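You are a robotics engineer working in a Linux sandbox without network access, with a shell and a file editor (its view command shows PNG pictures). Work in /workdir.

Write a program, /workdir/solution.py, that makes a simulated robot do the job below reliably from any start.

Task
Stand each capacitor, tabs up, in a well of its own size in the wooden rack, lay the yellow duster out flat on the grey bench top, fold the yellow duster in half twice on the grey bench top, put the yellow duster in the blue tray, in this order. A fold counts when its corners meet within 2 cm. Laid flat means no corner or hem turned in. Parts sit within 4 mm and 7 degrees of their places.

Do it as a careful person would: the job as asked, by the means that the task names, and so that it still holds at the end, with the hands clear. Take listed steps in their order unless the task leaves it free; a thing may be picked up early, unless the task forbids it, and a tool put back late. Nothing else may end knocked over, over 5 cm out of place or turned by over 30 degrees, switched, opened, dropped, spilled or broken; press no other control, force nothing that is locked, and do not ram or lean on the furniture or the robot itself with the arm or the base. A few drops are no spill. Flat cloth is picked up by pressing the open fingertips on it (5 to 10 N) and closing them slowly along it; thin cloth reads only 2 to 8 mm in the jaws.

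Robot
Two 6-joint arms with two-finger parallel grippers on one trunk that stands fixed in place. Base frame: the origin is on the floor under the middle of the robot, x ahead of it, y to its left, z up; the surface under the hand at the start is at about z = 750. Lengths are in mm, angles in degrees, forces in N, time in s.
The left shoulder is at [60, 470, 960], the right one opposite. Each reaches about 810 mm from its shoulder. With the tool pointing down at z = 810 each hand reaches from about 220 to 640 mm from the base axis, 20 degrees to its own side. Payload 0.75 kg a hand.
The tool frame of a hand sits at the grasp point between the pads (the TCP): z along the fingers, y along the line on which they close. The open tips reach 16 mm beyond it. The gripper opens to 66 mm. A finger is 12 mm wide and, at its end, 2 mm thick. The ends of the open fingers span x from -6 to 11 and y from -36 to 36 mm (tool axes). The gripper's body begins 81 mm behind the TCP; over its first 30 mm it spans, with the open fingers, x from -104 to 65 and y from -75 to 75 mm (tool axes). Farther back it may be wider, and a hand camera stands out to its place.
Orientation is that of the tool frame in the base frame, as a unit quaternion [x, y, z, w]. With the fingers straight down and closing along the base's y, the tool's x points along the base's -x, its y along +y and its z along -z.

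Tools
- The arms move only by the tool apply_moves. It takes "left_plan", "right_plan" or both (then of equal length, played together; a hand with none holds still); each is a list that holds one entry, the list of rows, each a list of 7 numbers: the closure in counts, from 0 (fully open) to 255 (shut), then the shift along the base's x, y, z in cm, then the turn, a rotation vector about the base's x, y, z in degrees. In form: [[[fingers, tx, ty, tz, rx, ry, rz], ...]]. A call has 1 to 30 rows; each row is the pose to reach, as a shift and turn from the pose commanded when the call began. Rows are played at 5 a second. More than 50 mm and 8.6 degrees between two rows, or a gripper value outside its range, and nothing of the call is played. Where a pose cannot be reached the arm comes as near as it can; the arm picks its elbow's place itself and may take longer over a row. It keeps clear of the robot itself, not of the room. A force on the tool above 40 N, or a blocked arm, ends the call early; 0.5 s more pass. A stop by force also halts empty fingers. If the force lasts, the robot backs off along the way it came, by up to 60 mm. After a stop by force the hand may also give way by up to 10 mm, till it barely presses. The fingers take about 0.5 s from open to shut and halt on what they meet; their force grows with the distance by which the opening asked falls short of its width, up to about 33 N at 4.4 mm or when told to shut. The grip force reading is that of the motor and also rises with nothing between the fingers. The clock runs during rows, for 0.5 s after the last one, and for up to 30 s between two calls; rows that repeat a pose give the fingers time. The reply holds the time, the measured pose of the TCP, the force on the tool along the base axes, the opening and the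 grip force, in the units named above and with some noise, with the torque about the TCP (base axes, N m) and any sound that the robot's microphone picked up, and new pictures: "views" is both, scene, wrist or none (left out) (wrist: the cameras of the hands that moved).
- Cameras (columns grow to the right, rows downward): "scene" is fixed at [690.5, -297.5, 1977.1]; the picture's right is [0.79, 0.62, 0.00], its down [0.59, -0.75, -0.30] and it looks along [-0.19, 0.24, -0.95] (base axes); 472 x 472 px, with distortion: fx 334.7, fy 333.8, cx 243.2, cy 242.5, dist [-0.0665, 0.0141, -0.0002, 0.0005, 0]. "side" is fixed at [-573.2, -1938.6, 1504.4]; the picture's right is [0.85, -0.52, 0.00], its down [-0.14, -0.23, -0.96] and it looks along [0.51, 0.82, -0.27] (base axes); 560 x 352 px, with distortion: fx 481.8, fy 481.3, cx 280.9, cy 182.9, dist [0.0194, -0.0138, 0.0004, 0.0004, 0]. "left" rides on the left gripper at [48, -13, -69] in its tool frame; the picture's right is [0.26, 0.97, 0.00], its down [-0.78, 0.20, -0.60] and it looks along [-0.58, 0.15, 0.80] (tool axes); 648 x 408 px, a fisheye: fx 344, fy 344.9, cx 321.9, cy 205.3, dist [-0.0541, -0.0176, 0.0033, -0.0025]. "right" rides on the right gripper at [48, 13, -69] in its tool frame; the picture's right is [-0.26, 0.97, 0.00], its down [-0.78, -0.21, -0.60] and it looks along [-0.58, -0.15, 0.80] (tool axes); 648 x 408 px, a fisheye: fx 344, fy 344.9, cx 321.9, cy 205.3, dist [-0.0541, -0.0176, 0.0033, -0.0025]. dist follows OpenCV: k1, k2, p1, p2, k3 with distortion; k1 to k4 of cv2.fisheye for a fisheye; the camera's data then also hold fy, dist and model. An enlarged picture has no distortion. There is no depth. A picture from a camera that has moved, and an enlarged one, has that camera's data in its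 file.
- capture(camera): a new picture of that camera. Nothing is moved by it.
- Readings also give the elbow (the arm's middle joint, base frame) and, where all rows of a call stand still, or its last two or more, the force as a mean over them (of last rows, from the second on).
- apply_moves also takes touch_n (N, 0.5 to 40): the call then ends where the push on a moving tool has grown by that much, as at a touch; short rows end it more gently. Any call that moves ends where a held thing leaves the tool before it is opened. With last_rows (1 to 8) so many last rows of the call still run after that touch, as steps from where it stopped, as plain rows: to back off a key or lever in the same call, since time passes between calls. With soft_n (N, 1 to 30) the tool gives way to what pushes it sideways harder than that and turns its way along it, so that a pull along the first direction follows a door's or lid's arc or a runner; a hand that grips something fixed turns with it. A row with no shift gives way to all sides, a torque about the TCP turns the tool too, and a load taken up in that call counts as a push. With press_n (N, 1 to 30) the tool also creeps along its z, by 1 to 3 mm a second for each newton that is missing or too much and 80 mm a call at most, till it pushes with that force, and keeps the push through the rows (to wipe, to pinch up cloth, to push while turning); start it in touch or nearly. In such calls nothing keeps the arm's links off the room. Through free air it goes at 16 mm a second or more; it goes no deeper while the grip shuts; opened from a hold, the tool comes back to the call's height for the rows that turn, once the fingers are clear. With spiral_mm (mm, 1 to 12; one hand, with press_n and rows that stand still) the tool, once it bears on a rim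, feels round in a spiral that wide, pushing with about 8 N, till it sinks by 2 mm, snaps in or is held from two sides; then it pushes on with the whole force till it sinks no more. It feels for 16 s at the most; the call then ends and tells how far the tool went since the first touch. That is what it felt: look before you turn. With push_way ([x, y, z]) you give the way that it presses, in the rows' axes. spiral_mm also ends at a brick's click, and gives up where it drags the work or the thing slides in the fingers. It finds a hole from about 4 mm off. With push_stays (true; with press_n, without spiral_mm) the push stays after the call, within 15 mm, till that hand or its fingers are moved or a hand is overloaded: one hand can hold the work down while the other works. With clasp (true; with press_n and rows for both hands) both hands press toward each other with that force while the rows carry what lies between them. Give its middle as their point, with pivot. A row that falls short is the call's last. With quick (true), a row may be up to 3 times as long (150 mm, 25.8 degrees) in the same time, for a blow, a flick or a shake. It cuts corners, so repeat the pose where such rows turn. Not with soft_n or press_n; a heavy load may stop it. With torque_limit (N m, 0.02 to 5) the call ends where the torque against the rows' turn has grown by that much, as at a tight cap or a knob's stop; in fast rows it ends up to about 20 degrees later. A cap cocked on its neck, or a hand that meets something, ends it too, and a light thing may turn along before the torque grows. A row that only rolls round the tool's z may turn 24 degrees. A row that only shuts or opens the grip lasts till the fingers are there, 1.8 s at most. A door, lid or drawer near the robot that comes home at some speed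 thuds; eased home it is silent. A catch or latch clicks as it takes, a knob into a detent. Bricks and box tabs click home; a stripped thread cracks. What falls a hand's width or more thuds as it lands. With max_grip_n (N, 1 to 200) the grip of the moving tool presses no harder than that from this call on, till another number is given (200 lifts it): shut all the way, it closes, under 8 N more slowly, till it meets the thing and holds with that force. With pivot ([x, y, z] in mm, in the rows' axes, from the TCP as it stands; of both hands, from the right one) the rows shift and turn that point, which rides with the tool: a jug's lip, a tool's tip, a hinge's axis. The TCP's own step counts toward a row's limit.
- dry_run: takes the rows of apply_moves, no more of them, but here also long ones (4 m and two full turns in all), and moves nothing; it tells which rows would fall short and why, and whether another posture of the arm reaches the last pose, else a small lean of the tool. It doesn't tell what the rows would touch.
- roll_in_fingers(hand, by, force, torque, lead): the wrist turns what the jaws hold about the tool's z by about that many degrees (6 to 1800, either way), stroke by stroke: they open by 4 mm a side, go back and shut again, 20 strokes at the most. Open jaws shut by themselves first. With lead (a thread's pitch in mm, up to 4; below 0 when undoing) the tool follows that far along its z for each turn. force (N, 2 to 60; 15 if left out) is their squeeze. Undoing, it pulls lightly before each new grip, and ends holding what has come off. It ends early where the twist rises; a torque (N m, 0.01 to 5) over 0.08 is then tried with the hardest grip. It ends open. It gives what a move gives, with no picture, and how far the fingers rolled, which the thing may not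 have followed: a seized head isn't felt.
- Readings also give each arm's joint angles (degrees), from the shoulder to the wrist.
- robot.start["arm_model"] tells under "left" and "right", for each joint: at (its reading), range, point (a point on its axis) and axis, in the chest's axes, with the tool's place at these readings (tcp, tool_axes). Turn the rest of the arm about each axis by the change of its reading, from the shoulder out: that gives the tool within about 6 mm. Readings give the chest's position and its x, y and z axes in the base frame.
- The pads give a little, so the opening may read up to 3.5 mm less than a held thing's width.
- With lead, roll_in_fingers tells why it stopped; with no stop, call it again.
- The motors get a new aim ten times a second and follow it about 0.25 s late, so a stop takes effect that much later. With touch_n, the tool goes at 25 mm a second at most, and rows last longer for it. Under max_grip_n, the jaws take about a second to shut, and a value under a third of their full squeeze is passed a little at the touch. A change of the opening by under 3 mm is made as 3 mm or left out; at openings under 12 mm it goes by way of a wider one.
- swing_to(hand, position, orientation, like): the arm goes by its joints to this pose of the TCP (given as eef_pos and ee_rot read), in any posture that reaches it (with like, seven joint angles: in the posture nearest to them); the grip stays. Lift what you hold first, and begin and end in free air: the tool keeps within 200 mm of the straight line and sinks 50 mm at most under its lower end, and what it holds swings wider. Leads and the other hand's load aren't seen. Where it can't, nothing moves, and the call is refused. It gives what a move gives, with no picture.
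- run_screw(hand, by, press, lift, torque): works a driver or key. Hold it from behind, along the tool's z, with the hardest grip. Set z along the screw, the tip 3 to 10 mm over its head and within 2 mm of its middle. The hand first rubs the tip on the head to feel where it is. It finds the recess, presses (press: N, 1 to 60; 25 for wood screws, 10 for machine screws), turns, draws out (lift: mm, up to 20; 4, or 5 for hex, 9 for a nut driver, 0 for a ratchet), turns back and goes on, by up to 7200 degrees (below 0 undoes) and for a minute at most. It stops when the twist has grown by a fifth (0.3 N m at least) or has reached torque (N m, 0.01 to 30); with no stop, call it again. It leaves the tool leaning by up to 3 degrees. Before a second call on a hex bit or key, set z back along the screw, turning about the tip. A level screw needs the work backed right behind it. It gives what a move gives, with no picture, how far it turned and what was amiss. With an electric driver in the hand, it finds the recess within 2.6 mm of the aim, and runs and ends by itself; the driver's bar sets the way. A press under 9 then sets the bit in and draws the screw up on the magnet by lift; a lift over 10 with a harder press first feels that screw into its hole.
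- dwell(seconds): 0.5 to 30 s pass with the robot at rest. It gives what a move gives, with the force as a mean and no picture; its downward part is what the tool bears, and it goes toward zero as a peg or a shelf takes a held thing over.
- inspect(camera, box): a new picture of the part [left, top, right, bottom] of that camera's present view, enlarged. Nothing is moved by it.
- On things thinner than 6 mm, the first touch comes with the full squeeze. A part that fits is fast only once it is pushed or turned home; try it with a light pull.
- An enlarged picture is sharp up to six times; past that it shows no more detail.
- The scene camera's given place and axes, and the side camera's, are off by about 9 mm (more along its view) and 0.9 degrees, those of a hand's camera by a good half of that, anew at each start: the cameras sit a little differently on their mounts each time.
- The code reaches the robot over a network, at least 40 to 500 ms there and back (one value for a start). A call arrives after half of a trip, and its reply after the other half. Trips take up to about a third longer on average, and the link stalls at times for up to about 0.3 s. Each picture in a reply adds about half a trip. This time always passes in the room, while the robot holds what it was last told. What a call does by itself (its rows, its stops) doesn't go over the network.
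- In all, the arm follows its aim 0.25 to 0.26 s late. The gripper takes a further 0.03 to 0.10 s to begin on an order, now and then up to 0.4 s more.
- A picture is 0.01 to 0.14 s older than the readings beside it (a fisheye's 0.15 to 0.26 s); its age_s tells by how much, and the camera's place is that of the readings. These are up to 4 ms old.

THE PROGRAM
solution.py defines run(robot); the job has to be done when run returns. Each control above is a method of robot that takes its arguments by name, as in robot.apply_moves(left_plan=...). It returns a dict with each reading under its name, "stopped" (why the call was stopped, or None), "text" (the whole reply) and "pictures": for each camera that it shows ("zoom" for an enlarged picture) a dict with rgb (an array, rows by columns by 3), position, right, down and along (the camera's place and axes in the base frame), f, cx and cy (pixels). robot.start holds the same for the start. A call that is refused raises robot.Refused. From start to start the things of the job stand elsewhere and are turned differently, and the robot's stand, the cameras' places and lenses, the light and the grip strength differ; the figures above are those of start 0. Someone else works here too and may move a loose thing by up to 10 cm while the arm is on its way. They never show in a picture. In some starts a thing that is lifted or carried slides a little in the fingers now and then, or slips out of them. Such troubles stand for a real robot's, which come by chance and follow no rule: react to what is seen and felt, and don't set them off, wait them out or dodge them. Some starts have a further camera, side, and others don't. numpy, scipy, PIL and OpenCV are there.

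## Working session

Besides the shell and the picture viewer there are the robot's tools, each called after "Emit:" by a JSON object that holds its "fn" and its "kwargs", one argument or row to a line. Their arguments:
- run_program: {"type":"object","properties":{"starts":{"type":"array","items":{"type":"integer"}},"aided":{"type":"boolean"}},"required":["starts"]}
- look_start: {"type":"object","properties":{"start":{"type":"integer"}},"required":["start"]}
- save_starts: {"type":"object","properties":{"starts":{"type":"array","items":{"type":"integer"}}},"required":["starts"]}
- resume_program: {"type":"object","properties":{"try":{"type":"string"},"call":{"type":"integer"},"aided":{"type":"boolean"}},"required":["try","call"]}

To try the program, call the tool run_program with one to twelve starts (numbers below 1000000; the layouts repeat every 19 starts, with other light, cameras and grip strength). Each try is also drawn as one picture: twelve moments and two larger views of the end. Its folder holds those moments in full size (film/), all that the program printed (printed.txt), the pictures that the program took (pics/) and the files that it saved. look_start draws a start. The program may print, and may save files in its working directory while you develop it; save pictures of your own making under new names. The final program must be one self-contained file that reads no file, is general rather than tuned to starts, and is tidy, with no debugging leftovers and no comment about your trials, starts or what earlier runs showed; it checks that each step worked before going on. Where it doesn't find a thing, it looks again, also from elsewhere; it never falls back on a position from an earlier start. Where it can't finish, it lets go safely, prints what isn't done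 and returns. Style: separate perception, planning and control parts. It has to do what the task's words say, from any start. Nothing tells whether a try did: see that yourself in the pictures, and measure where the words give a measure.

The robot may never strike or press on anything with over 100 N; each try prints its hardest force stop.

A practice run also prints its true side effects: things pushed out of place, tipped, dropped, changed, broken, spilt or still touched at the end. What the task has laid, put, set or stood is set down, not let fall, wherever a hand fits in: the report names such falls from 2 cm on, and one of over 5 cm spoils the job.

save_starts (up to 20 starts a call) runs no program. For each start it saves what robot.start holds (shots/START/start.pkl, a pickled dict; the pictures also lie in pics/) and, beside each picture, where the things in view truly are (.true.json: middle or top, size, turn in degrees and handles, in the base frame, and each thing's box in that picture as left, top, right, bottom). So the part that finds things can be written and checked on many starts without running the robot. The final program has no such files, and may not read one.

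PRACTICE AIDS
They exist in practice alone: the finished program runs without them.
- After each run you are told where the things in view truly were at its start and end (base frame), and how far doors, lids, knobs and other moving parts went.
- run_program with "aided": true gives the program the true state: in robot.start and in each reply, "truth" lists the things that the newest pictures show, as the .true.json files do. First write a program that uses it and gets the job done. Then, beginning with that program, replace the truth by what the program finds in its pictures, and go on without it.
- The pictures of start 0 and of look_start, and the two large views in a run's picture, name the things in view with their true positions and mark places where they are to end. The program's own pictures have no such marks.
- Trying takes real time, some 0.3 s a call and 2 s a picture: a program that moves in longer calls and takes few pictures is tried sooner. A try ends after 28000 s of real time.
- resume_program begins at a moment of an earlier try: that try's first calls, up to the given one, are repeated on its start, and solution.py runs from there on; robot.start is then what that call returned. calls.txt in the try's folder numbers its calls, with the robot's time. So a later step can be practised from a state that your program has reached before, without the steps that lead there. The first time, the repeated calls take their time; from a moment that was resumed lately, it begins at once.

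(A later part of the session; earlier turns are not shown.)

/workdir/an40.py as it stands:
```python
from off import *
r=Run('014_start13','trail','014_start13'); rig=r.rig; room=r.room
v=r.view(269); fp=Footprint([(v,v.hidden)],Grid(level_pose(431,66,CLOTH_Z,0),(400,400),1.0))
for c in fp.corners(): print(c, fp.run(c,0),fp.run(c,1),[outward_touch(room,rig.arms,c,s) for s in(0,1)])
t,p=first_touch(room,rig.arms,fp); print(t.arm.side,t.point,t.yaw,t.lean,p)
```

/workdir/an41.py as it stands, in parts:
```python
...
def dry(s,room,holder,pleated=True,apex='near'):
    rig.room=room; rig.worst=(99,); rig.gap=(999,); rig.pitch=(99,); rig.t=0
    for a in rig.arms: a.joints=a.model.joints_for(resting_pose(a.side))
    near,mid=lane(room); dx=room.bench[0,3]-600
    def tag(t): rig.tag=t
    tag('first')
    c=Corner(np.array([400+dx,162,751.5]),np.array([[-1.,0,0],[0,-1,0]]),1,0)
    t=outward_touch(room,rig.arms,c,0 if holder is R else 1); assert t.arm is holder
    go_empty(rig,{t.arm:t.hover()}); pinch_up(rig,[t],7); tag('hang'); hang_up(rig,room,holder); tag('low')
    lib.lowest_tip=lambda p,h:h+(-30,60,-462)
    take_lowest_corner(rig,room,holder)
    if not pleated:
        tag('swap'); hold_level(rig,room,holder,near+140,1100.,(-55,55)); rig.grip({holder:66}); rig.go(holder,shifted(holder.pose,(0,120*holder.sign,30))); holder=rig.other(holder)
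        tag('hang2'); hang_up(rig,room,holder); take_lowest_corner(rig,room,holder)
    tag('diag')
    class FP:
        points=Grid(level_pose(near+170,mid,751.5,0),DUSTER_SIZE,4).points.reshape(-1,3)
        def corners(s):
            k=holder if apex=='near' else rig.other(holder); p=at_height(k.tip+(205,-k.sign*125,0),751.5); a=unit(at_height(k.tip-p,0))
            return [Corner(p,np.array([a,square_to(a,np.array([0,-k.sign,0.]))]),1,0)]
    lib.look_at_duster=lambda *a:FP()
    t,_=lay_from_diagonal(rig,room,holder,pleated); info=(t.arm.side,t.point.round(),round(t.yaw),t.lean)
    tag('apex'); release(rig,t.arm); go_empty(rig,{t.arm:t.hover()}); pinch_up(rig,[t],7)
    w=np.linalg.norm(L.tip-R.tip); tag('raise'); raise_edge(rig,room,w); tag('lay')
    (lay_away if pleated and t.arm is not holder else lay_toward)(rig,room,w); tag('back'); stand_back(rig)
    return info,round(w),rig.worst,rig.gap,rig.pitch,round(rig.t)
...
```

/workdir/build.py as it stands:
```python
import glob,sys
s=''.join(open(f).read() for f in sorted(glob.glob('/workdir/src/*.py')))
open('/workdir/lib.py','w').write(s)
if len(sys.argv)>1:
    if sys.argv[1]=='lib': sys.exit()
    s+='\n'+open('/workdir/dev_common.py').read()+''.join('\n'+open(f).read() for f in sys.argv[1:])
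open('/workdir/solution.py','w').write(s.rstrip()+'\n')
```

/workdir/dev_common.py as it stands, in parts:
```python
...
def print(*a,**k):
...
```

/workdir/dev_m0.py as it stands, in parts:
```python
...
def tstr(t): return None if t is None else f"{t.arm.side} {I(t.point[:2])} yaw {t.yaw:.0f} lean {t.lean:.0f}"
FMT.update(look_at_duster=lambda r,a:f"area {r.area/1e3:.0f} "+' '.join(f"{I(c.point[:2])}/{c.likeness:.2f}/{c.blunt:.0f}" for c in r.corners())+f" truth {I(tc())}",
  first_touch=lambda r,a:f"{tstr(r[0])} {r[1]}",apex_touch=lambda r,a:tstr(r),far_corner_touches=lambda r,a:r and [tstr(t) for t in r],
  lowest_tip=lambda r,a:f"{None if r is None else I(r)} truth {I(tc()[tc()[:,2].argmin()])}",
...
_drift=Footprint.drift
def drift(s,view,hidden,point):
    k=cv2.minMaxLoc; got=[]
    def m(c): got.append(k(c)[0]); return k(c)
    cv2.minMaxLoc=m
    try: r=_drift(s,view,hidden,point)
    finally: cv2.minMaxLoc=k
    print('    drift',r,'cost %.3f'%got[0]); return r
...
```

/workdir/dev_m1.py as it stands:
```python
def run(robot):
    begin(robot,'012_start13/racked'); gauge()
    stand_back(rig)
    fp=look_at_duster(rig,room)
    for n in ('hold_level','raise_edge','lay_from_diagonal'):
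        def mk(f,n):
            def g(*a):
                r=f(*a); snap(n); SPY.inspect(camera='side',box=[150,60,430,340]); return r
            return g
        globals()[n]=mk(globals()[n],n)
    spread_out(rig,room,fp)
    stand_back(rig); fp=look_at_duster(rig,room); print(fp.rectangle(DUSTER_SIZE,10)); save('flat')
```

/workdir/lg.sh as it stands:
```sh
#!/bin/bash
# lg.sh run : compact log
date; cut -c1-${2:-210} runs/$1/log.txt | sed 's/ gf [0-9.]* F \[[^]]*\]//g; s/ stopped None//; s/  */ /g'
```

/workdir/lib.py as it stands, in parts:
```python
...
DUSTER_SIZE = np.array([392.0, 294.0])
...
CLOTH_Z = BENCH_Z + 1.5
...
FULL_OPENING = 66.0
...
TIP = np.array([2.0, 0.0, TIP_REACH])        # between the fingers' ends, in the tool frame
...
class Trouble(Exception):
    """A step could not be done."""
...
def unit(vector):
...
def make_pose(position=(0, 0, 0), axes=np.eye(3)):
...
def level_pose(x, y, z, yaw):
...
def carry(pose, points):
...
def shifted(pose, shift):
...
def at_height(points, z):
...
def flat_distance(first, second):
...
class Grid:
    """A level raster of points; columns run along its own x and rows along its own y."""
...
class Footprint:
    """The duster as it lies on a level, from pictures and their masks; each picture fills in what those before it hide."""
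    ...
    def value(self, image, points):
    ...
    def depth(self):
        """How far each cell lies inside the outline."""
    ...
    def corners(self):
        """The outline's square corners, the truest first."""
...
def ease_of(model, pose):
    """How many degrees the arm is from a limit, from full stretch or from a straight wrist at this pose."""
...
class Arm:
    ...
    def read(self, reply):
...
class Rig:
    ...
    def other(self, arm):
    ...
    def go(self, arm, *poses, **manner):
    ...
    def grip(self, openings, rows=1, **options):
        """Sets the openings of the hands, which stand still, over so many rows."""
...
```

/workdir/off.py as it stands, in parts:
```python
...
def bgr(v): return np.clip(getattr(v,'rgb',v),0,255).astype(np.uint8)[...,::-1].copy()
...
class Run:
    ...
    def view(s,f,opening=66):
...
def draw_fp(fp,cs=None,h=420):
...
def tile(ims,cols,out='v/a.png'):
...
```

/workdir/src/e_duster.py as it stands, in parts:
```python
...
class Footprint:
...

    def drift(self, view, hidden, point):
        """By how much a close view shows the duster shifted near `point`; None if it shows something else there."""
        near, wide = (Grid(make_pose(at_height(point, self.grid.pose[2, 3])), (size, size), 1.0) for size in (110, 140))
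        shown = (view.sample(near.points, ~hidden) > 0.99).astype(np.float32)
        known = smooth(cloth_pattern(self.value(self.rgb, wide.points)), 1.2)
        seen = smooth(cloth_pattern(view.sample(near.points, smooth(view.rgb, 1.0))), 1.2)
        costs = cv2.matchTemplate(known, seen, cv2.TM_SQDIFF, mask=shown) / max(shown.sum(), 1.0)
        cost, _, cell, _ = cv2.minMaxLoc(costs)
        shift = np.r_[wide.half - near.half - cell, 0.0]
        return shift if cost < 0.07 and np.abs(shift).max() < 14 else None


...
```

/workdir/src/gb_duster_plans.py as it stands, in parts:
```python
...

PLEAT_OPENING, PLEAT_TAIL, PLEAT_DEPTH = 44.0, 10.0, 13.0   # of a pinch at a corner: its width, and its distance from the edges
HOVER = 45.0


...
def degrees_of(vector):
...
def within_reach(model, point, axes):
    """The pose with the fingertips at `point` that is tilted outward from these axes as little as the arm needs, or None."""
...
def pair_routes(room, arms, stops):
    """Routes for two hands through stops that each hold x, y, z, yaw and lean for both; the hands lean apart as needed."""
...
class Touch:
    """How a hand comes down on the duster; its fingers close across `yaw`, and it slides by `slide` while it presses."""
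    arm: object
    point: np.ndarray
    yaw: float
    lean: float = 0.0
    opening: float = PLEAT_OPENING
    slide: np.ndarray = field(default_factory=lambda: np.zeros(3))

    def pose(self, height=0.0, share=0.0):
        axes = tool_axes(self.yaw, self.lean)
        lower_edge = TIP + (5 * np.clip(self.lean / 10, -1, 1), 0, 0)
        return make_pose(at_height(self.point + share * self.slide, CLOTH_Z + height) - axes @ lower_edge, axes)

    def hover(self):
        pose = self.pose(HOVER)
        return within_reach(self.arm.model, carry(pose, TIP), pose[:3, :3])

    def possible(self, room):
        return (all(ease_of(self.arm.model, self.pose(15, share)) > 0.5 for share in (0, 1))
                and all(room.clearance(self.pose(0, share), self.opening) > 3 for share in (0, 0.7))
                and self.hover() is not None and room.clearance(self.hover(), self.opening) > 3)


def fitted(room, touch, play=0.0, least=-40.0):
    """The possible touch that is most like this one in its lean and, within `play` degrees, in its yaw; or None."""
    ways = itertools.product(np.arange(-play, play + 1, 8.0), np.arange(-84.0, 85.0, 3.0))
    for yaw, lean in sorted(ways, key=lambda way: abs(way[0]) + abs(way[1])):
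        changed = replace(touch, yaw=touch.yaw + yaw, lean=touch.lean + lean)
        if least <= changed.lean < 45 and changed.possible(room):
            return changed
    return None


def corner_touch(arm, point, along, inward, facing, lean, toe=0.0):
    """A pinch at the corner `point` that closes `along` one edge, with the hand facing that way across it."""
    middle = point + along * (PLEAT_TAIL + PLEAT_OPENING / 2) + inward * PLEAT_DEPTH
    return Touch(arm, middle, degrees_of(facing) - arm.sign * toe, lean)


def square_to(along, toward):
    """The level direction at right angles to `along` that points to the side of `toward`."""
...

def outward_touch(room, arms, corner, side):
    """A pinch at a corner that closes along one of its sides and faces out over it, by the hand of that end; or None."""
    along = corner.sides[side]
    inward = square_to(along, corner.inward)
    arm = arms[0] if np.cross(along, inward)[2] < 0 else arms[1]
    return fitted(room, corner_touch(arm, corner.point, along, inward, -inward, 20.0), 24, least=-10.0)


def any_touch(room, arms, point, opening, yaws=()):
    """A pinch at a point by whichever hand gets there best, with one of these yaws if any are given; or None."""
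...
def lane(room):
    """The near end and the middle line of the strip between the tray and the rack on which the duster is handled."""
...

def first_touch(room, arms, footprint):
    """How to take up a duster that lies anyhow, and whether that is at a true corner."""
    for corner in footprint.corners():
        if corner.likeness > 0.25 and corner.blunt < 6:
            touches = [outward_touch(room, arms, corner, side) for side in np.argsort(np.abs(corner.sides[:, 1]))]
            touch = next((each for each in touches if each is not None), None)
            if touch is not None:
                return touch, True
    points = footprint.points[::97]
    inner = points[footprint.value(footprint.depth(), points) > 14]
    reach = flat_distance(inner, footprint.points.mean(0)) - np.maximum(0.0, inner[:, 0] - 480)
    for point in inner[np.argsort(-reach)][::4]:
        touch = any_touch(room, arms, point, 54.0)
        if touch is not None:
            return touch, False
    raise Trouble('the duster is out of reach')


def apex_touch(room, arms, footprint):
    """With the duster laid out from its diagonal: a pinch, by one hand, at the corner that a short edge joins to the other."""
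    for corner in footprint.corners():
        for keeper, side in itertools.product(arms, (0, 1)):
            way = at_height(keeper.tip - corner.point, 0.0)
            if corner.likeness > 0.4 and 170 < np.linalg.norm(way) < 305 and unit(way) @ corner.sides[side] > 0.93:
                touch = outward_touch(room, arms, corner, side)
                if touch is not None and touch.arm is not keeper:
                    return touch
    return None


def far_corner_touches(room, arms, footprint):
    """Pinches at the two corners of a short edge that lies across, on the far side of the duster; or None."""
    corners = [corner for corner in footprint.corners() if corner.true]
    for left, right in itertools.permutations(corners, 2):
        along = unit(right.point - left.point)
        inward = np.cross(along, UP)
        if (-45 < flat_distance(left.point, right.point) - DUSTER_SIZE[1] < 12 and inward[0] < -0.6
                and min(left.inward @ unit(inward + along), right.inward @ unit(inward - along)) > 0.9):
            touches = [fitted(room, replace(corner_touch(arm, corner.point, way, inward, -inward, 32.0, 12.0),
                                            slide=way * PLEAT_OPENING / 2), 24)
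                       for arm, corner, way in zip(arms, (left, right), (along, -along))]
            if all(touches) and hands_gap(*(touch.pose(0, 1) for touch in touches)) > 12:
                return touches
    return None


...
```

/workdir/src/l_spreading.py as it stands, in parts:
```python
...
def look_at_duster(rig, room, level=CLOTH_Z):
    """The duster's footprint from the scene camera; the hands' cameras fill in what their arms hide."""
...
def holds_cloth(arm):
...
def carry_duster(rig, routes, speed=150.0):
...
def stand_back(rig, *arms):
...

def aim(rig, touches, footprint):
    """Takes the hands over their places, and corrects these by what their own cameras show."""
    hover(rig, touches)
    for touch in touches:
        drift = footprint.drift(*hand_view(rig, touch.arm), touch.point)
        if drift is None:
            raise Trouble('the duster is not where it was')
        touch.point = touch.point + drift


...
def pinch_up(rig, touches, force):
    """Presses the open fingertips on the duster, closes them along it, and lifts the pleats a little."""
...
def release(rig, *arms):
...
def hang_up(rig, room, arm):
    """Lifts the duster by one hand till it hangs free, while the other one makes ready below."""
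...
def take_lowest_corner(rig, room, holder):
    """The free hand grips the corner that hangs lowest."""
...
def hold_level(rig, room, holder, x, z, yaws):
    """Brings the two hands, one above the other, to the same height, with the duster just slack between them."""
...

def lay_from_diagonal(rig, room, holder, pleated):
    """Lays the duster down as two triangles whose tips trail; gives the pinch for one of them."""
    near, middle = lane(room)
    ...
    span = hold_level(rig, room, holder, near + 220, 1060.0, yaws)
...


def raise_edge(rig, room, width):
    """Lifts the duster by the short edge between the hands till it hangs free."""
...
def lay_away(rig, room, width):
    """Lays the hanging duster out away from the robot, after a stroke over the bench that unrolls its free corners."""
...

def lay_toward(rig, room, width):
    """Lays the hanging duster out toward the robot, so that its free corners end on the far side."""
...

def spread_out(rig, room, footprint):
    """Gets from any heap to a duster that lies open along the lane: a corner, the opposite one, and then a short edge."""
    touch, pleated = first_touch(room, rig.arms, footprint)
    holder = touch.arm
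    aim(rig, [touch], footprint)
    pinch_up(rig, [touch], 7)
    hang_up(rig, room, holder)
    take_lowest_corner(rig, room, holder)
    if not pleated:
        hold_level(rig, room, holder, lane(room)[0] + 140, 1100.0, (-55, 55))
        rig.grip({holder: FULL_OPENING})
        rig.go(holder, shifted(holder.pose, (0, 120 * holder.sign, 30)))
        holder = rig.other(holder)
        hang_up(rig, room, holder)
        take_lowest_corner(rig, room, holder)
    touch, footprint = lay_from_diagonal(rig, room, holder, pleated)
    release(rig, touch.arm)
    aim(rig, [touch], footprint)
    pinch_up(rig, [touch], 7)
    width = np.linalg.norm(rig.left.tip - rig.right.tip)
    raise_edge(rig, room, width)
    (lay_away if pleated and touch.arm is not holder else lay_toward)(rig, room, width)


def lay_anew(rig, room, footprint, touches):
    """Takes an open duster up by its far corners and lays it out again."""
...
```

Emit:
{"fn": "resume_program", "kwargs": {
  "try": "runs/012_start13",
  "call": 267,
  "aided": true
}}

```text
start 13: the program crashed; ended at 442 s after 6 calls; force stops 0; side effects: none; picture: runs/063_start13/film.png
truly, at the start (base frame, mm): wooden capacitor rack middle [621.0, 366.0, 764.0], turned -72.0 degrees; blue capacitor middle [427.0, 353.0, 782.0], turned -123.0 degrees; blue capacitor middle [353.0, 551.0, 782.0], turned -109.0 degrees; white capacitor middle [352.0, 221.0, 785.0], turned -55.0 degrees; white capacitor middle [349.0, 462.0, 785.0], turned -62.0 degrees; silver capacitor middle [417.0, 456.0, 789.0], turned -81.0 degrees; silver capacitor middle [478.0, 445.0, 789.0], turned -80.0 degrees; black capacitor middle [476.0, 505.0, 793.0], turned -93.0 degrees; black capacitor middle [310.0,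 282.0, 793.0], turned -96.0 degrees; yellow duster middle [431.0, 66.0, 768.0], its own corners [[517.0, 90.0, 751.0], [569.0, 37.0, 763.0], [298.0, 75.0, 752.0], [399.0, 164.0, 751.0]], 26% lying open; grey bench top top [600.0, 115.0, 750.0], turned 90.0 degrees; duster tray top [450.0, -250.0, 754.0], turned -90.0 degrees; blue tray middle [450.0, -250.0, 765.0], turned -90.0 degrees
truly, at the end (base frame, mm): wooden capacitor rack middle [622.0, 366.0, 764.0], turned -72.0 degrees; blue capacitor middle [630.0, 461.0, 790.0], turned -113.0 degrees; blue capacitor middle [575.0, 443.0, 790.0], turned -139.0 degrees; white capacitor middle [592.0, 392.0, 793.0], turned -25.0 degrees; white capacitor middle [647.0, 409.0, 793.0], turned -52.0 degrees; silver capacitor middle [608.0, 337.0, 797.0], turned -89.0 degrees; silver capacitor middle [664.0, 354.0, 797.0], turned -111.0 degrees; black capacitor middle [682.0, 296.0, 801.0], turned -73.0 degrees; black capacitor middle [627.0, 278.0, 801.0], turned -117.0 degrees; yellow duster middle [431.0, 66.0, 768.0], its own corners [[517.0, 90.0, 751.0], [569.0, 37.0, 763.0], [298.0, 75.0, 752.0], [399.0, 164.0, 751.0]], 26% lying open; grey bench top top [600.0, 115.0, 750.0], turned 90.0 degrees; duster tray top [450.0, -250.0, 754.0], turned -90.0 degrees; blue tray middle [450.0, -250.0, 765.0], turned -90.0 degrees
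Traceback (most recent call last):
  File "solution.py", line 2511, in run
    spread_out(rig,room,fp)
    ~~~~~~~~~~^^^^^^^^^^^^^
  File "solution.py", line 2381, in spread_out
    aim(rig, [touch], footprint)
    ~~~^^^^^^^^^^^^^^^^^^^^^^^^^
  File "solution.py", line 2458, in g
    try: r=f(*a,**k)
           ~^^^^^^^^
  File "solution.py", line 2218, in aim
    raise Trouble('the duster is not where it was')
<run_path>.Trouble: the duster is not where it was
```

```bash
cd /workdir && cat runs/063_start13/log.txt; ls runs/063_start13/pics; cat > an43.py <<'E'
from off import *
r=Run('063_start13','racked','012_start13'); cs=sorted(r.bycall); print(cs)
g=Grid(level_pose(380,130,CLOTH_Z,0),(200,200),0.5)
ims=[]
for c in cs[-2:]:
    v=r.view(c,44); ims.append(draw_fp(Footprint([(v,v.hidden)],Grid(level_pose(380,130,CLOTH_Z,0),(200,200),1.0))))
ims.append(cv2.resize(bgr(v),None,fx=1.03,fy=1.03))
tile(ims,3)
E
python3 an43.py
```

```text
gauge [ 1.84 -3.68  0.    0.    0.   -0.03]
  look_at_duster call 271 t 436.4 area 30 [400, 160]/0.40/1 truth [[519, 86, 751], [571, 33, 763], [300, 71, 752], [401, 160, 751]]
  first_touch call 271 t 436.4 right [368, 148] yaw 90 lean 32 True
    drift None cost 0.196
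  aim TROUBLE the duster is not where it was call 273 t 442.0
309_scene.json
309_scene.png
311_scene.json
311_scene.png
312_zoom.json
312_zoom.png
314_right.json
314_right.png
[268, 270, 271, 273]
```

View /workdir/v/a.png

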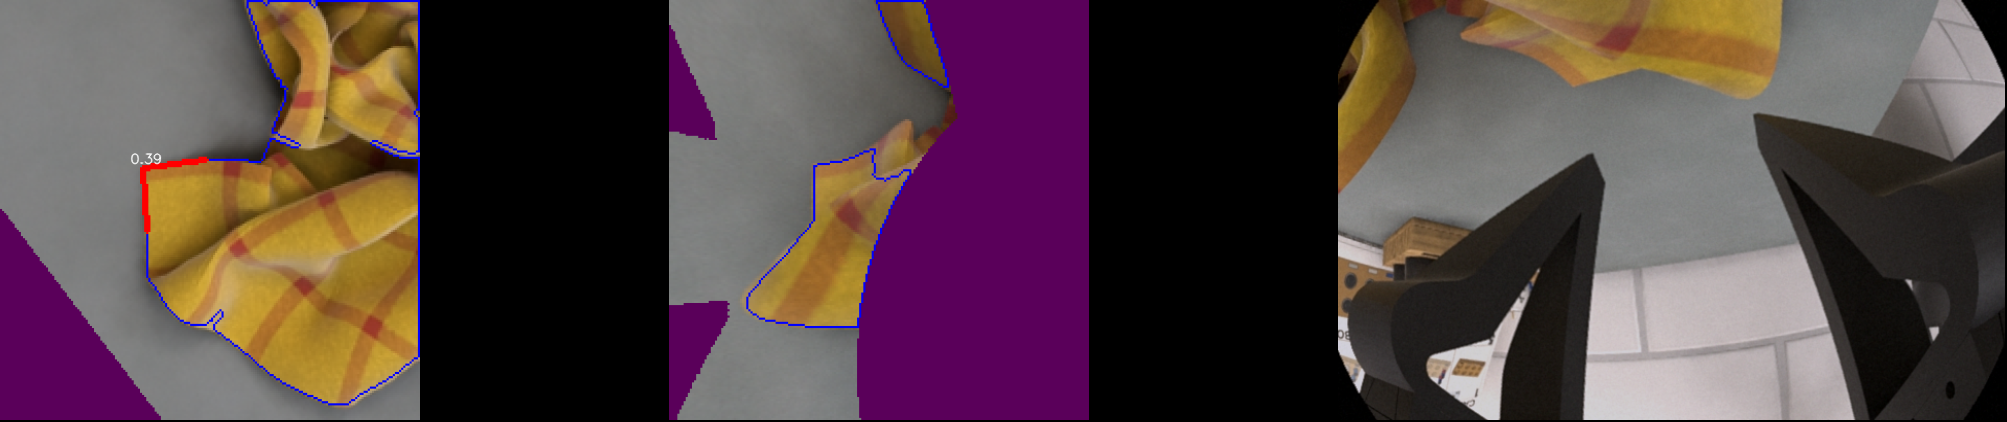

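```bash
cd /workdir && python3 - <<'E'
p='src/gb_duster_plans.py'; s=open(p).read()
s=s.replace('''        pose = self.pose(HOVER)
        return within_reach(self.arm.model, carry(pose, TIP), pose[:3, :3])
''','''        pose = self.pose(20) @ make_pose((0, 0, -40))
        return within_reach(self.arm.model, carry(pose, TIP), pose[:3, :3])
''').replace("HOVER = 45.0\n","")
s=s.replace('''    def possible(self, room):
        return (all(ease_of(self.arm.model, self.pose(15, share)) > 0.5 for share in (0, 1))''','''    def possible(self, room, ease):
        return (all(ease_of(self.arm.model, self.pose(15, share)) > ease for share in (0, 1))''')
s=s.replace('''    ways = itertools.product(np.arange(-play, play + 1, 8.0), np.arange(-84.0, 85.0, 3.0))
    for yaw, lean in sorted(ways, key=lambda way: abs(way[0]) + abs(way[1])):
        changed = replace(touch, yaw=touch.yaw + yaw, lean=touch.lean + lean)
        if least <= changed.lean < 45 and changed.possible(room):''','''    ways = itertools.product(np.arange(-play, play + 1, 8.0), np.arange(-84.0, 85.0, 3.0), (9.0, 3.0))
    for yaw, lean, ease in sorted(ways, key=lambda way: abs(way[0]) + abs(way[1]) - 2 * way[2]):
        changed = replace(touch, yaw=touch.yaw + yaw, lean=touch.lean + lean)
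        if least <= changed.lean < 45 and changed.possible(room, ease):''')
s=s.replace('''    slide: np.ndarray = field(default_factory=lambda: np.zeros(3))
''','''    slide: np.ndarray = field(default_factory=lambda: np.zeros(3))
    landmark: np.ndarray = None              # a point near by at which the duster lies flat and is easy to know again
''')
s=s.replace('''def corner_touch(arm, point, along, inward, facing, lean, toe=0.0):
    """A pinch at the corner `point` that closes `along` one edge, with the hand facing that way across it."""
    middle = point + along * (PLEAT_TAIL + PLEAT_OPENING / 2) + inward * PLEAT_DEPTH
    return Touch(arm, middle, degrees_of(facing) - arm.sign * toe, lean)
''','''def corner_touch(arm, point, along, inward, opening=PLEAT_OPENING):
    """A pinch at the corner `point` that closes `along` one edge, with the hand facing out over that edge."""
    middle = point + along * (opening / 5 + opening / 2) + inward * PLEAT_DEPTH
    return Touch(arm, middle, degrees_of(-inward), 20.0, opening, landmark=point)
''')
s=s.replace("PLEAT_OPENING, PLEAT_TAIL, PLEAT_DEPTH = 44.0, 10.0, 13.0   # of a pinch at a corner: its width, and its distance from the edges","PLEAT_OPENING, PLEAT_DEPTH = 44.0, 13.0      # of a pinch at a corner: its width, and its distance from the edge")
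s=s.replace("def outward_touch(room, arms, corner, side):","def outward_touch(room, arms, corner, side, opening=PLEAT_OPENING):")
s=s.replace("corner_touch(arm, corner.point, along, inward, -inward, 20.0), 24","corner_touch(arm, corner.point, along, inward, opening), 24")
s=s.replace("[outward_touch(room, arms, corner, side) for side in np.argsort","[outward_touch(room, arms, corner, side, 36.0) for side in np.argsort")
s=s.replace('''replace(corner_touch(arm, corner.point, way, inward, -inward, 32.0, 12.0),
                                            slide=way * PLEAT_OPENING / 2), 24)''','''replace(corner_touch(arm, corner.point, way, inward), yaw=degrees_of(-inward) - 12 * arm.sign,
                                            lean=32.0, slide=way * PLEAT_OPENING / 2), 24)''')
open(p,'w').write(s)
p='src/e_duster.py'; s=open(p).read()
s=s.replace("def drift(self, view, hidden, point):","def drift(self, view, hidden, point, window):").replace("for size in (110, 140))","for size in (window, window + 30))")
open(p,'w').write(s)
p='src/l_spreading.py'; s=open(p).read()
s=s.replace("def aim(rig, touches, footprint):","def aim(rig, touches, footprint, window=90):")
s=s.replace("touch.arm), touch.point)","touch.arm), touch.point if touch.landmark is None else touch.landmark, window)")
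s=s.replace('''    aim(rig, [touch], footprint)
    pinch_up(rig, [touch], 7)
    hang_up''','''    if pleated:
        aim(rig, [touch], footprint, window=44)
    else:
        hover(rig, [touch])
    pinch_up(rig, [touch], 7)
    hang_up''')
open(p,'w').write(s)
p='dev_m0.py'; s=open(p).read()
s=s.replace("def drift(s,view,hidden,point):","def drift(s,*a):").replace("_drift(s,view,hidden,point)","_drift(s,*a)")
open(p,'w').write(s)
p='an41.py'; s=open(p).read()
s=s.replace("0 if holder is R else 1)","0 if holder is R else 1,36.)")
open(p,'w').write(s)
E
python3 build.py lib; time python3 an41.py | cut -c1-220; python3 build.py dev_m0.py dev_m1.py
```

```text
13 right () ('left', array([ 452.,   24.,  752.]), -59, np.float64(20.0)) 210 (2, 'lay', 'right', array([599., -89., 757.])) (67, 'raise') (24, 'raise', 'left') 101
1 right () ('left', array([ 452.,   24.,  752.]), -59, np.float64(20.0)) 210 (3, 'lay', 'left', array([ 601.,  129.,  800.])) (48, 'lay') (24, 'raise', 'left') 102
5 right () ('left', array([ 452.,   24.,  752.]), -59, np.float64(20.0)) 210 (0, 'lay', 'left', array([ 628.,  160.,  765.])) (52, 'lay') (24, 'raise', 'left') 101
11 right () ('left', array([ 428.,   24.,  752.]), -59, np.float64(20.0)) 210 (8, 'diag', 'right', array([256., -96., 783.])) (63, 'lay') (23, 'raise', 'left') 101
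14 right () ('left', array([ 452.,   24.,  752.]), -59, np.float64(20.0)) 210 (-2, 'lay', 'right', array([ 604., -112.,  765.])) (16, 'lay') (24, 'raise', 'left') 101
15 right () ('left', array([ 452.,   24.,  752.]), -59, np.float64(20.0)) 210 (-2, 'lay', 'left', array([ 637.,  149.,  764.])) (67, 'raise') (24, 'raise', 'left') 101
16 right () ('left', array([ 428.,   24.,  752.]), -59, np.float64(20.0)) 210 (8, 'diag', 'right', array([256., -96., 783.])) (63, 'lay') (23, 'raise', 'left') 101
1 left () ('right', array([ 452.,   73.,  752.]), 59, np.float64(29.0)) 211 (3, 'lay', 'left', array([ 617.,  128.,  788.])) (48, 'lay') (24, 'lay', 'left') 104
1 right (True, 'far') ('right', array([ 452.,   70.,  752.]), 59, np.float64(29.0)) 211 (8, 'lay', 'left', array([ 275.,  130.,  764.])) (32, 'apex') (15, 'raise', 'left') 78
1 right (False,) ('right', array([ 452.,   73.,  752.]), 59, np.float64(29.0)) 211 (8, 'lay', 'left', array([ 275.,  130.,  764.])) (32, 'apex') (15, 'raise', 'left') 97
1 left (False, 'far') ('right', array([ 452.,   70.,  752.]), 59, np.float64(29.0)) 211 (8, 'lay', 'left', array([ 275.,  130.,  764.])) (32, 'apex') (15, 'raise', 'left') 96
11 left () ('right', array([ 428.,   73.,  752.]), 59, np.float64(23.0)) 213 (8, 'diag', 'left', array([ 256.,  304.,  783.])) (65, 'lay') (24, 'lay', 'left') 104
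11 right (True, 'far') ('right', array([ 428.,   70.,  752.]), 59, np.float64(23.0)) 213 (8, 'diag', 'right', array([256., -96., 783.])) (25, 'apex') (16, 'raise', 'left') 78
11 right (False,) ('right', array([ 428.,   73.,  752.]), 59, np.float64(23.0)) 213 (8, 'lay', 'left', array([ 266.,  130.,  790.])) (25, 'apex') (16, 'raise', 'left') 97
11 left (False, 'far') ('right', array([ 428.,   70.,  752.]), 59, np.float64(23.0)) 213 (8, 'lay', 'left', array([ 266.,  130.,  790.])) (25, 'apex') (16, 'raise', 'left') 96
real	0m40.904s
user	0m40.990s
sys	0m0.061s
```

Emit:
{"fn": "resume_program", "kwargs": {
  "try": "runs/012_start13",
  "call": 267,
  "aided": true
}}

```text
start 13: the program crashed; ended at 451 s after 12 calls; force stops 0; side effects: duster is still touched; picture: runs/064_start13/film.png
truly, at the start (base frame, mm): wooden capacitor rack middle [621.0, 366.0, 764.0], turned -72.0 degrees; blue capacitor middle [427.0, 353.0, 782.0], turned -123.0 degrees; blue capacitor middle [353.0, 551.0, 782.0], turned -109.0 degrees; white capacitor middle [352.0, 221.0, 785.0], turned -55.0 degrees; white capacitor middle [349.0, 462.0, 785.0], turned -62.0 degrees; silver capacitor middle [417.0, 456.0, 789.0], turned -81.0 degrees; silver capacitor middle [478.0, 445.0, 789.0], turned -80.0 degrees; black capacitor middle [476.0, 505.0, 793.0], turned -93.0 degrees; black capacitor middle [310.0, 282.0, 793.0], turned -96.0 degrees; yellow duster middle [431.0, 66.0, 768.0], its own corners [[517.0, 90.0, 751.0], [569.0, 37.0, 763.0], [298.0, 75.0, 752.0], [399.0, 164.0, 751.0]], 26% lying open; grey bench top top [600.0, 115.0, 750.0], turned 90.0 degrees; duster tray top [450.0, -250.0, 754.0], turned -90.0 degrees; blue tray middle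 [450.0, -250.0, 765.0], turned -90.0 degrees
truly, at the end (base frame, mm): wooden capacitor rack middle [622.0, 366.0, 764.0], turned -72.0 degrees; blue capacitor middle [630.0, 461.0, 790.0], turned -113.0 degrees; blue capacitor middle [575.0, 443.0, 790.0], turned -139.0 degrees; white capacitor middle [592.0, 392.0, 793.0], turned -25.0 degrees; white capacitor middle [647.0, 409.0, 793.0], turned -52.0 degrees; silver capacitor middle [608.0, 337.0, 797.0], turned -89.0 degrees; silver capacitor middle [664.0, 354.0, 797.0], turned -111.0 degrees; black capacitor middle [682.0, 296.0, 801.0], turned -73.0 degrees; black capacitor middle [627.0, 278.0, 801.0], turned -117.0 degrees; yellow duster middle [433.0, 70.0, 767.0], its own corners [[517.0, 90.0, 751.0], [569.0, 37.0, 763.0], [295.0, 88.0, 751.0], [421.0, 163.0, 751.0]], 26% lying open; grey bench top top [600.0, 115.0, 750.0], turned 90.0 degrees; duster tray top [450.0, -250.0, 754.0], turned -90.0 degrees; blue tray middle [450.0, -250.0, 765.0], turned -90.0 degrees
Traceback (most recent call last):
  File "solution.py", line 2514, in run
    spread_out(rig,room,fp)
    ~~~~~~~~~~^^^^^^^^^^^^^
  File "solution.py", line 2385, in spread_out
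    pinch_up(rig, [touch], 7)
    ~~~~~~~~^^^^^^^^^^^^^^^^^
  File "solution.py", line 2461, in g
    try: r=f(*a,**k)
           ~^^^^^^^^
  File "solution.py", line 2241, in pinch_up
    carry_duster(rig, {touch.arm: [touch.pose(12, 1)] for touch in touches}, speed=30)
    ~~~~~~~~~~~~^^^^^^^^^^^^^^^^^^^^^^^^^^^^^^^^^^^^^^^^^^^^^^^^^^^^^^^^^^^^^^^^^^^^^^
  File "solution.py", line 2188, in carry_duster
    check_holds(*routes)
    ~~~~~~~~~~~^^^^^^^^^
  File "solution.py", line 2183, in check_holds
    raise Trouble('the duster is not in the fingers')
<run_path>.Trouble: the duster is not in the fingers
```

```bash
cd /workdir && ./lg.sh 064_start13 260; ls runs/064_start13/pics/*.png | xargs -n1 basename | tr '\n' ' '
```

```text
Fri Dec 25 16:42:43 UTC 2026
gauge [ 1.84 -3.68 0. 0. 0. -0.03]
 look_at_duster call 271 t 436.4 area 30 [400, 162]/0.39/2 truth [[519, 86, 751], [571, 33, 763], [300, 71, 752], [401, 160, 751]]
 first_touch call 271 t 436.4 right [376, 148] yaw 92 lean 38 True
 drift [ 0. -1. 0.] cost 0.011
 aim call 273 t 441.8 ['right [376, 147] yaw 92 lean 38']
 pinch_up TROUBLE the duster is not in the fingers call 279 t 450.9
310_scene.png 312_scene.png 313_zoom.png 315_right.png 
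```

```bash
cd /workdir && python3 - <<'E'
p='src/gb_duster_plans.py'; s=open(p).read()
old=s[s.index("def first_touch("):s.index("def apex_touch(")]
new='''def first_touch(room, arms, footprint):
    """How to take up a duster that lies anyhow: at a corner if one shows, else at an outlying part."""
    for corner in footprint.corners():
        along = corner.sides[np.argmax(np.abs(corner.sides[:, 1]))]
        wish = corner_touch(None, corner.point, along, square_to(along, corner.inward))
        touch = any_touch(room, arms, wish.point + 4 * corner.inward, 40.0, (wish.yaw, wish.yaw - 180))
        if corner.likeness > 0.25 and touch is not None:
            return touch
    points = footprint.points[::97]
    inner = points[footprint.value(footprint.depth(), points) > 14]
    reach = flat_distance(inner, footprint.points.mean(0)) - np.maximum(0.0, inner[:, 0] - 480)
    for point in inner[np.argsort(-reach)][::4]:
        touch = any_touch(room, arms, point, 54.0)
        if touch is not None:
            return touch
    raise Trouble('the duster is out of reach')


'''
s=s.replace(old,new)
old=s[s.index("def apex_touch("):s.index("def far_corner_touches(")]
new='''def apex_touch(room, arms, keeper, footprint):
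    """With the duster laid out from its diagonal: a pinch at the corner that a short edge joins to the keeper's; or None."""
    for corner, side in itertools.product(footprint.corners(), (0, 1)):
        way = at_height(keeper.tip - corner.point, 0.0)
        if corner.likeness > 0.4 and 170 < np.linalg.norm(way) < 305 and unit(way) @ corner.sides[side] > 0.93:
            touch = outward_touch(room, arms, corner, side)
            if touch is not None and touch.arm is not keeper:
                return touch
    return None


'''
s=s.replace(old,new)
s=s.replace("def outward_touch(room, arms, corner, side, opening=PLEAT_OPENING):","def outward_touch(room, arms, corner, side):").replace("along, inward, opening), 24","along, inward), 24")
s=s.replace("def corner_touch(arm, point, along, inward, opening=PLEAT_OPENING):","def corner_touch(arm, point, along, inward):").replace("along * (opening / 5 + opening / 2)","along * (PLEAT_TAIL + PLEAT_OPENING / 2)").replace("20.0, opening, landmark=point)","20.0)")
s=s.replace("PLEAT_OPENING, PLEAT_DEPTH = 44.0, 13.0      # of a pinch at a corner: its width, and its distance from the edge","PLEAT_OPENING, PLEAT_TAIL, PLEAT_DEPTH = 44.0, 10.0, 13.0   # of a pinch at a corner: its width, and its distance from the edges")
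s=s.replace("    landmark: np.ndarray = None              # a point near by at which the duster lies flat and is easy to know again\n","")
open(p,'w').write(s)
p='src/l_spreading.py'; s=open(p).read()
s=s.replace("touch.point if touch.landmark is None else touch.landmark","touch.point")
s=s.replace("def aim(rig, touches, footprint, window=90):","def aim(rig, touches, footprint, window=80):")
old=s[s.index("def lay_from_diagonal("):s.index("def raise_edge(")]
new='''def hold_by_diagonal(rig, room, holder):
    """Passes the duster from hand to hand till they hold opposite corners; gives the upper hand."""
    for _ in range(3):
        hang_up(rig, room, holder)
        take_lowest_corner(rig, room, holder)
        if np.linalg.norm(rig.left.tip - rig.right.tip) > 0.85 * np.hypot(*DUSTER_SIZE):
            return holder
        hold_level(rig, room, holder, lane(room)[0] + 140, 1100.0, (-55, 55))
        rig.grip({holder: FULL_OPENING})
        rig.go(holder, shifted(holder.pose, (0, 120 * holder.sign, 30)))
        holder = rig.other(holder)
    raise Trouble('the duster does not hang out')


def lay_from_diagonal(rig, room, holder, pleated):
    """Lays the duster down as two triangles whose tips trail; gives the pinch for one of these, and the footprint."""
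    near, middle = lane(room)
    yaws = [(10 if pleated and arm is holder else -55) * arm.sign for arm in rig.arms]
    span = hold_level(rig, room, holder, near + 220, 1060.0, yaws)
    path = ((220, -180, 1060, 35), (310, -180, 1010, 35), (290, -175, 950, 30), (190, -160, 880, 20), (90, -140, 815, 10), (20, -120, 775, 5))
    carry_duster(rig, pair_routes(room, rig.arms, [
        [(near + x, middle + y + (arm is rig.left) * span, z, yaw, lean) for arm, yaw in zip(rig.arms, yaws)] for x, y, z, lean in path]))
    for shift in (0, -110):
        if shift:
            carry_duster(rig, pair_routes(room, rig.arms, [
                [(*(arm.tip + step), yaw, 5) for arm, yaw in zip(rig.arms, yaws)] for step in ((0, 0, 20), (0, shift, 20))]), speed=100)
        footprint = look_at_duster(rig, room)
        for keeper in (holder, rig.other(holder)):
            touch = apex_touch(room, rig.arms, keeper, footprint)
            if touch is not None:
                return touch, footprint
    raise Trouble('no third corner of the duster lies open')


'''
s=s.replace(old,new)
old=s[s.index("def lay_toward("):s.index("def lay_anew(")]
new='''def spread_out(rig, room, footprint):
    """Gets from any heap to a duster that lies open along the lane.

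    Only a pleat that was pinched on a flat corner lets that corner lie flat again, so it takes two such on a short edge.
    """
    touch, pleated = first_touch(room, rig.arms, footprint), None
    hover(rig, [touch])
    pinch_up(rig, [touch], 7)
    for _ in range(5):
        holder = hold_by_diagonal(rig, room, touch.arm)
        touch, footprint = lay_from_diagonal(rig, room, holder, holder is pleated)
        keeper = rig.other(touch.arm)
        release(rig, *([touch.arm] if keeper is holder is pleated else rig.arms))
        aim(rig, [touch], footprint)
        pinch_up(rig, [touch], 7)
        if holds_cloth(keeper):
            width = np.linalg.norm(rig.left.tip - rig.right.tip)
            raise_edge(rig, room, width)
            return lay_away(rig, room, width)
        stand_back(rig, keeper)
        pleated = touch.arm
    raise Trouble('the duster does not open out')


'''
s=s.replace(old,new)
open(p,'w').write(s)
p='dev_m0.py'; s=open(p).read()
s=s.replace('''f"{tstr(r[0])} {r[1]}"''','tstr(r)')
open(p,'w').write(s)
E
python3 build.py dev_m0.py dev_m1.py; python3 - <<'E'
import os; os.chdir('/workdir')
exec(open('an40.py').read().split("for c in")[0]); t=first_touch(room,rig.arms,fp); print(t.arm.side,t.point,t.yaw,t.lean)
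E
```

```text
left [ 389.03  123.54  751.5 ] 7.645047117545633 5.0
```

Emit:
{"fn": "resume_program", "kwargs": {
  "try": "runs/012_start13",
  "call": 267,
  "aided": true
}}

```text
start 13: the program crashed; ended at 689 s after 141 calls; force stops 0; side effects: duster is still touched; picture: runs/065_start13/film.png
truly, at the start (base frame, mm): wooden capacitor rack middle [621.0, 366.0, 764.0], turned -72.0 degrees; blue capacitor middle [427.0, 353.0, 782.0], turned -123.0 degrees; blue capacitor middle [353.0, 551.0, 782.0], turned -109.0 degrees; white capacitor middle [352.0, 221.0, 785.0], turned -55.0 degrees; white capacitor middle [349.0, 462.0, 785.0], turned -62.0 degrees; silver capacitor middle [417.0, 456.0, 789.0], turned -81.0 degrees; silver capacitor middle [478.0, 445.0, 789.0], turned -80.0 degrees; black capacitor middle [476.0, 505.0, 793.0], turned -93.0 degrees; black capacitor middle [310.0, 282.0, 793.0], turned -96.0 degrees; yellow duster middle [431.0, 66.0, 768.0], its own corners [[517.0, 90.0, 751.0], [569.0, 37.0, 763.0], [298.0, 75.0, 752.0], [399.0, 164.0, 751.0]], 26% lying open; grey bench top top [600.0, 115.0, 750.0], turned 90.0 degrees; duster tray top [450.0, -250.0, 754.0], turned -90.0 degrees; blue tray middle [450.0, -250.0, 765.0], turned -90.0 degrees
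truly, at the end (base frame, mm): wooden capacitor rack middle [622.0, 366.0, 764.0], turned -72.0 degrees; blue capacitor middle [630.0, 461.0, 790.0], turned -113.0 degrees; blue capacitor middle [575.0, 443.0, 790.0], turned -139.0 degrees; white capacitor middle [592.0, 392.0, 793.0], turned -25.0 degrees; white capacitor middle [647.0, 409.0, 793.0], turned -52.0 degrees; silver capacitor middle [608.0, 337.0, 797.0], turned -89.0 degrees; silver capacitor middle [664.0, 354.0, 797.0], turned -111.0 degrees; black capacitor middle [682.0, 296.0, 801.0], turned -73.0 degrees; black capacitor middle [627.0, 278.0, 801.0], turned -117.0 degrees; yellow duster middle [377.0, 12.0, 1174.0], its own corners [[414.0, -52.0, 952.0], [412.0, 58.0, 1055.0], [380.0, 39.0, 1366.0], [439.0, 54.0, 1154.0]], 10% lying open; grey bench top top [600.0, 115.0, 750.0], turned 90.0 degrees; duster tray top [450.0, -250.0, 754.0], turned -90.0 degrees; blue tray middle [450.0, -250.0, 765.0], turned -90.0 degrees
Traceback (most recent call last):
  File "solution.py", line 2516, in run
    spread_out(rig,room,fp)
    ~~~~~~~~~~^^^^^^^^^^^^^
  File "solution.py", line 2391, in spread_out
    holder = hold_by_diagonal(rig, room, touch.arm)
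  File "solution.py", line 2325, in hold_by_diagonal
    take_lowest_corner(rig, room, holder)
    ~~~~~~~~~~~~~~~~~~^^^^^^^^^^^^^^^^^^^
  File "solution.py", line 2463, in g
    try: r=f(*a,**k)
           ~^^^^^^^^
  File "solution.py", line 2298, in take_lowest_corner
    rig.go(arm, back, level_hand(arm, tip + 18 * UP), speed=90)
    ~~~~~~^^^^^^^^^^^^^^^^^^^^^^^^^^^^^^^^^^^^^^^^^^^^^^^^^^^^^
  File "solution.py", line 1798, in go
    self.move({arm: poses}, **manner)
    ~~~~~~~~~^^^^^^^^^^^^^^^^^^^^^^^^
  File "solution.py", line 1781, in move
    tracks = [arm.joints_along(poses) for arm, poses in zip(arms, timed)]
              ~~~~~~~~~~~~~~~~^^^^^^^
  File "solution.py", line 1661, in joints_along
    raise Trouble(f'the {self.side} arm does not reach {np.round(pose[:3, 3])}')
<run_path>.Trouble: the right arm does not reach [ 480.  150.  961.]
```

```bash
cd /workdir && ./lg.sh 065_start13 260; ls runs/065_start13/pics/*.png | xargs -n1 basename | tr '\n' ' '
```

```text
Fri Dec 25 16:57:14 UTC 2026
gauge [ 1.84 -3.68 0. 0. 0. -0.03]
 look_at_duster call 271 t 436.3 area 30 [400, 162]/0.39/2 truth [[519, 86, 751], [571, 33, 763], [300, 71, 752], [401, 160, 751]]
 first_touch call 271 t 436.3 left [389, 125] yaw 7 lean 5
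 pinch_up call 278 t 453.9 L[390, 129, 761] 2.7 R[278, -440, 1004] 65.9
 hang_up call 280 t 465.7 L[390, 30, 1375] 2.7 R[316, -185, 933] 65.9
 lowest_tip call 284 t 469.6 [404, 7, 940] truth [404, 11, 939]
 lowest_tip call 286 t 472.2 [404, 7, 940] truth [404, 11, 940]
 take_lowest_corner call 288 t 476.9 L[389, 31, 1376] 2.7 R[401, 24, 956] 8.9
 hold_level call 289 t 481.1 L[470, 225, 1057] 2.7 R[470, -145, 1059] 8.9
 * hold_level call 290 [[499, -41, 838], [454, -163, 1080], [468, 113, 827], [489, 210, 1050]] L[470, 225, 1057] 2.7 R[470, -145, 1059] 8.9
 look_at_duster call 296 t 486.5 area 53 [493, 38]/0.95/1 [462, 189]/0.74/1 [316, -83]/0.42/0 [267, 310]/0.00/4 truth [[495, 36, 751], [261, -109, 802], [464, 188, 753], [291, 262, 761]]
 apex_touch call 296 t 486.5 None
 apex_touch call 296 t 486.5 left [459, 29] yaw -54 lean 20
 * lay_from_diagonal call 297 [[495, 36, 751], [261, -109, 802], [464, 188, 753], [291, 263, 761]] L[272, 269, 775] 2.7 R[269, -102, 774] 8.9
 drift [ 1. 0. 0.] cost 0.003
 aim call 302 t 494.5 ['left [460, 29] yaw -54 lean 20']
 pinch_up call 308 t 508.6 L[465, 28, 763] 2.4 R[269, -100, 817] 30.0
 hang_up call 311 t 523.7 L[390, 29, 1374] 2.4 R[314, -186, 935] 65.9
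 lowest_tip call 315 t 527.5 [351, 51, 930] truth [352, 56, 925]
 lowest_tip call 317 t 530.6 [351, 51, 929] truth [353, 57, 925]
 take_lowest_corner call 319 t 535.0 L[389, 30, 1375] 2.4 R[350, 65, 944] 1.6
 hold_level call 320 t 540.2 L[470, 231, 1057] 2.2 R[470, -151, 1060] 1.6
 * hold_level call 321 [[482, 243, 1045], [482, 101, 850], [462, -166, 1048], [482, -17, 827]] L[470, 231, 1057] 2.2 R[470, -151, 1060] 1.6
 look_at_duster call 327 t 545.6 area 58 [452, 177]/0.96/3 [492, 67]/0.90/3 truth [[277, 289, 756], [452, 177, 758], [261, -117, 776], [492, 66, 754]]
 apex_touch call 327 t 545.6 None
 apex_touch call 327 t 545.6 left [460, 54] yaw -45 lean 20
 * lay_from_diagonal call 328 [[277, 289, 756], [452, 177, 758], [261, -117, 776], [492, 66, 754]] L[272, 280, 774] 2.2 R[271, -100, 777] 1.6
 drift [ 3. 0. 0.] cost 0.007
 aim call 333 t 554.0 ['left [463, 54] yaw -45 lean 20']
 pinch_up call 339 t 568.1 L[467, 52, 761] 1.9 R[272, -97, 819] 29.7
 hang_up call 342 t 583.2 L[391, 28, 1378] 1.9 R[315, -185, 936] 65.6
 lowest_tip call 346 t 587.1 [424, 27, 1002] truth [455, 49, 1003]
 lowest_tip call 350 t 592.2 [434, 50, 1004] truth [455, 50, 1004]
 lowest_tip call 352 t 594.9 [434, 47, 1004] truth [455, 50, 1004]
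 lowest_tip call 359 t 606.5 [433, 38, 1001] truth [444, 49, 1003]
 lowest_tip call 361 t 609.1 [432, 37, 1003] truth [444, 48, 1003]
 take_lowest_corner call 363 t 613.5 L[389, 29, 1379] 1.9 R[430, 52, 1017] 1.4
 hold_level call 364 t 617.3 L[393, 200, 1100] 1.9 R[389, -123, 1100] 1.1
 * hold_level call 365 [[381, -139, 1101], [429, 14, 954], [423, -8, 1012], [416, 197, 1096]] L[393, 200, 1100] 1.9 R[389, -123, 1100] 1.1
 hang_up call 370 t 628.0 L[316, 193, 936] 65.9 R[386, -22, 1379] 1.4
 lowest_tip call 374 t 631.8 [416, 66, 1046] truth [335, -7, 991]
 lowest_tip call 378 t 637.2 [308, -147, 1011] truth [335, -7, 991]
 lowest_tip call 380 t 640.8 [323, -116, 975] truth [328, -43, 994]
 lowest_tip call 387 t 652.2 [298, -153, 1009] truth [327, -12, 993]
 lowest_tip call 389 t 655.8 [312, -19, 997] truth [321, -50, 996]
 take_lowest_corner call 391 t 661.0 L[310, -34, 1012] 1.6 R[385, -23, 1381] 1.4
 hold_level call 392 t 665.1 L[390, 204, 1101] 1.6 R[389, -129, 1097] 1.1
 * hold_level call 393 [[381, -144, 1099], [379, -63, 913], [382, 217, 1099], [380, 88, 873]] L[390, 204, 1101] 1.6 R[389, -129, 1097] 1.1
 hang_up call 398 t 676.4 L[384, 27, 1380] 1.6 R[317, -186, 937] 65.9
 lowest_tip call 402 t 680.2 [402, -27, 1011] truth [415, -56, 951]
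 lowest_tip call 406 t 685.5 [381, 5, 989] truth [416, -57, 952]
 lowest_tip call 408 t 688.2 [478, 176, 942] truth [416, -56, 951]
 take_lowest_corner TROUBLE the right arm does not reach [ 480. 150. 961.] call 408 t 688.2
310_scene.png 312_scene.png 313_zoom.png 325_right.png 327_right.png 329_right.png 333_zoom.png 334_zoom.png 336_scene.png 337_zoom.png 338_left.png 339_right.png 340_zoom.png 341_zoom.png 345_left.png 357_right.png 359_right.png 361_right.png 365_zoom.png 366_zoom.png 369_scene.png 370_zoom.png 371_left.png 372_right.png 373_zoom.png 374_zoom.png 378_left.png 390_right.png 392_right.png 394_right.png 396_right.png 398_right.png 403_right.png 405_right.png 408_right.png 412_zoom.png 413_zoom.png 419_left.png 421_left.png 423_left.png 425_left.png 427_left.png 433_left.png 435_left.png 437_left.png 441_zoom.png 442_zoom.png 448_right.png 451_right.png 453_right.png 455_right.png 457_right.png 
```

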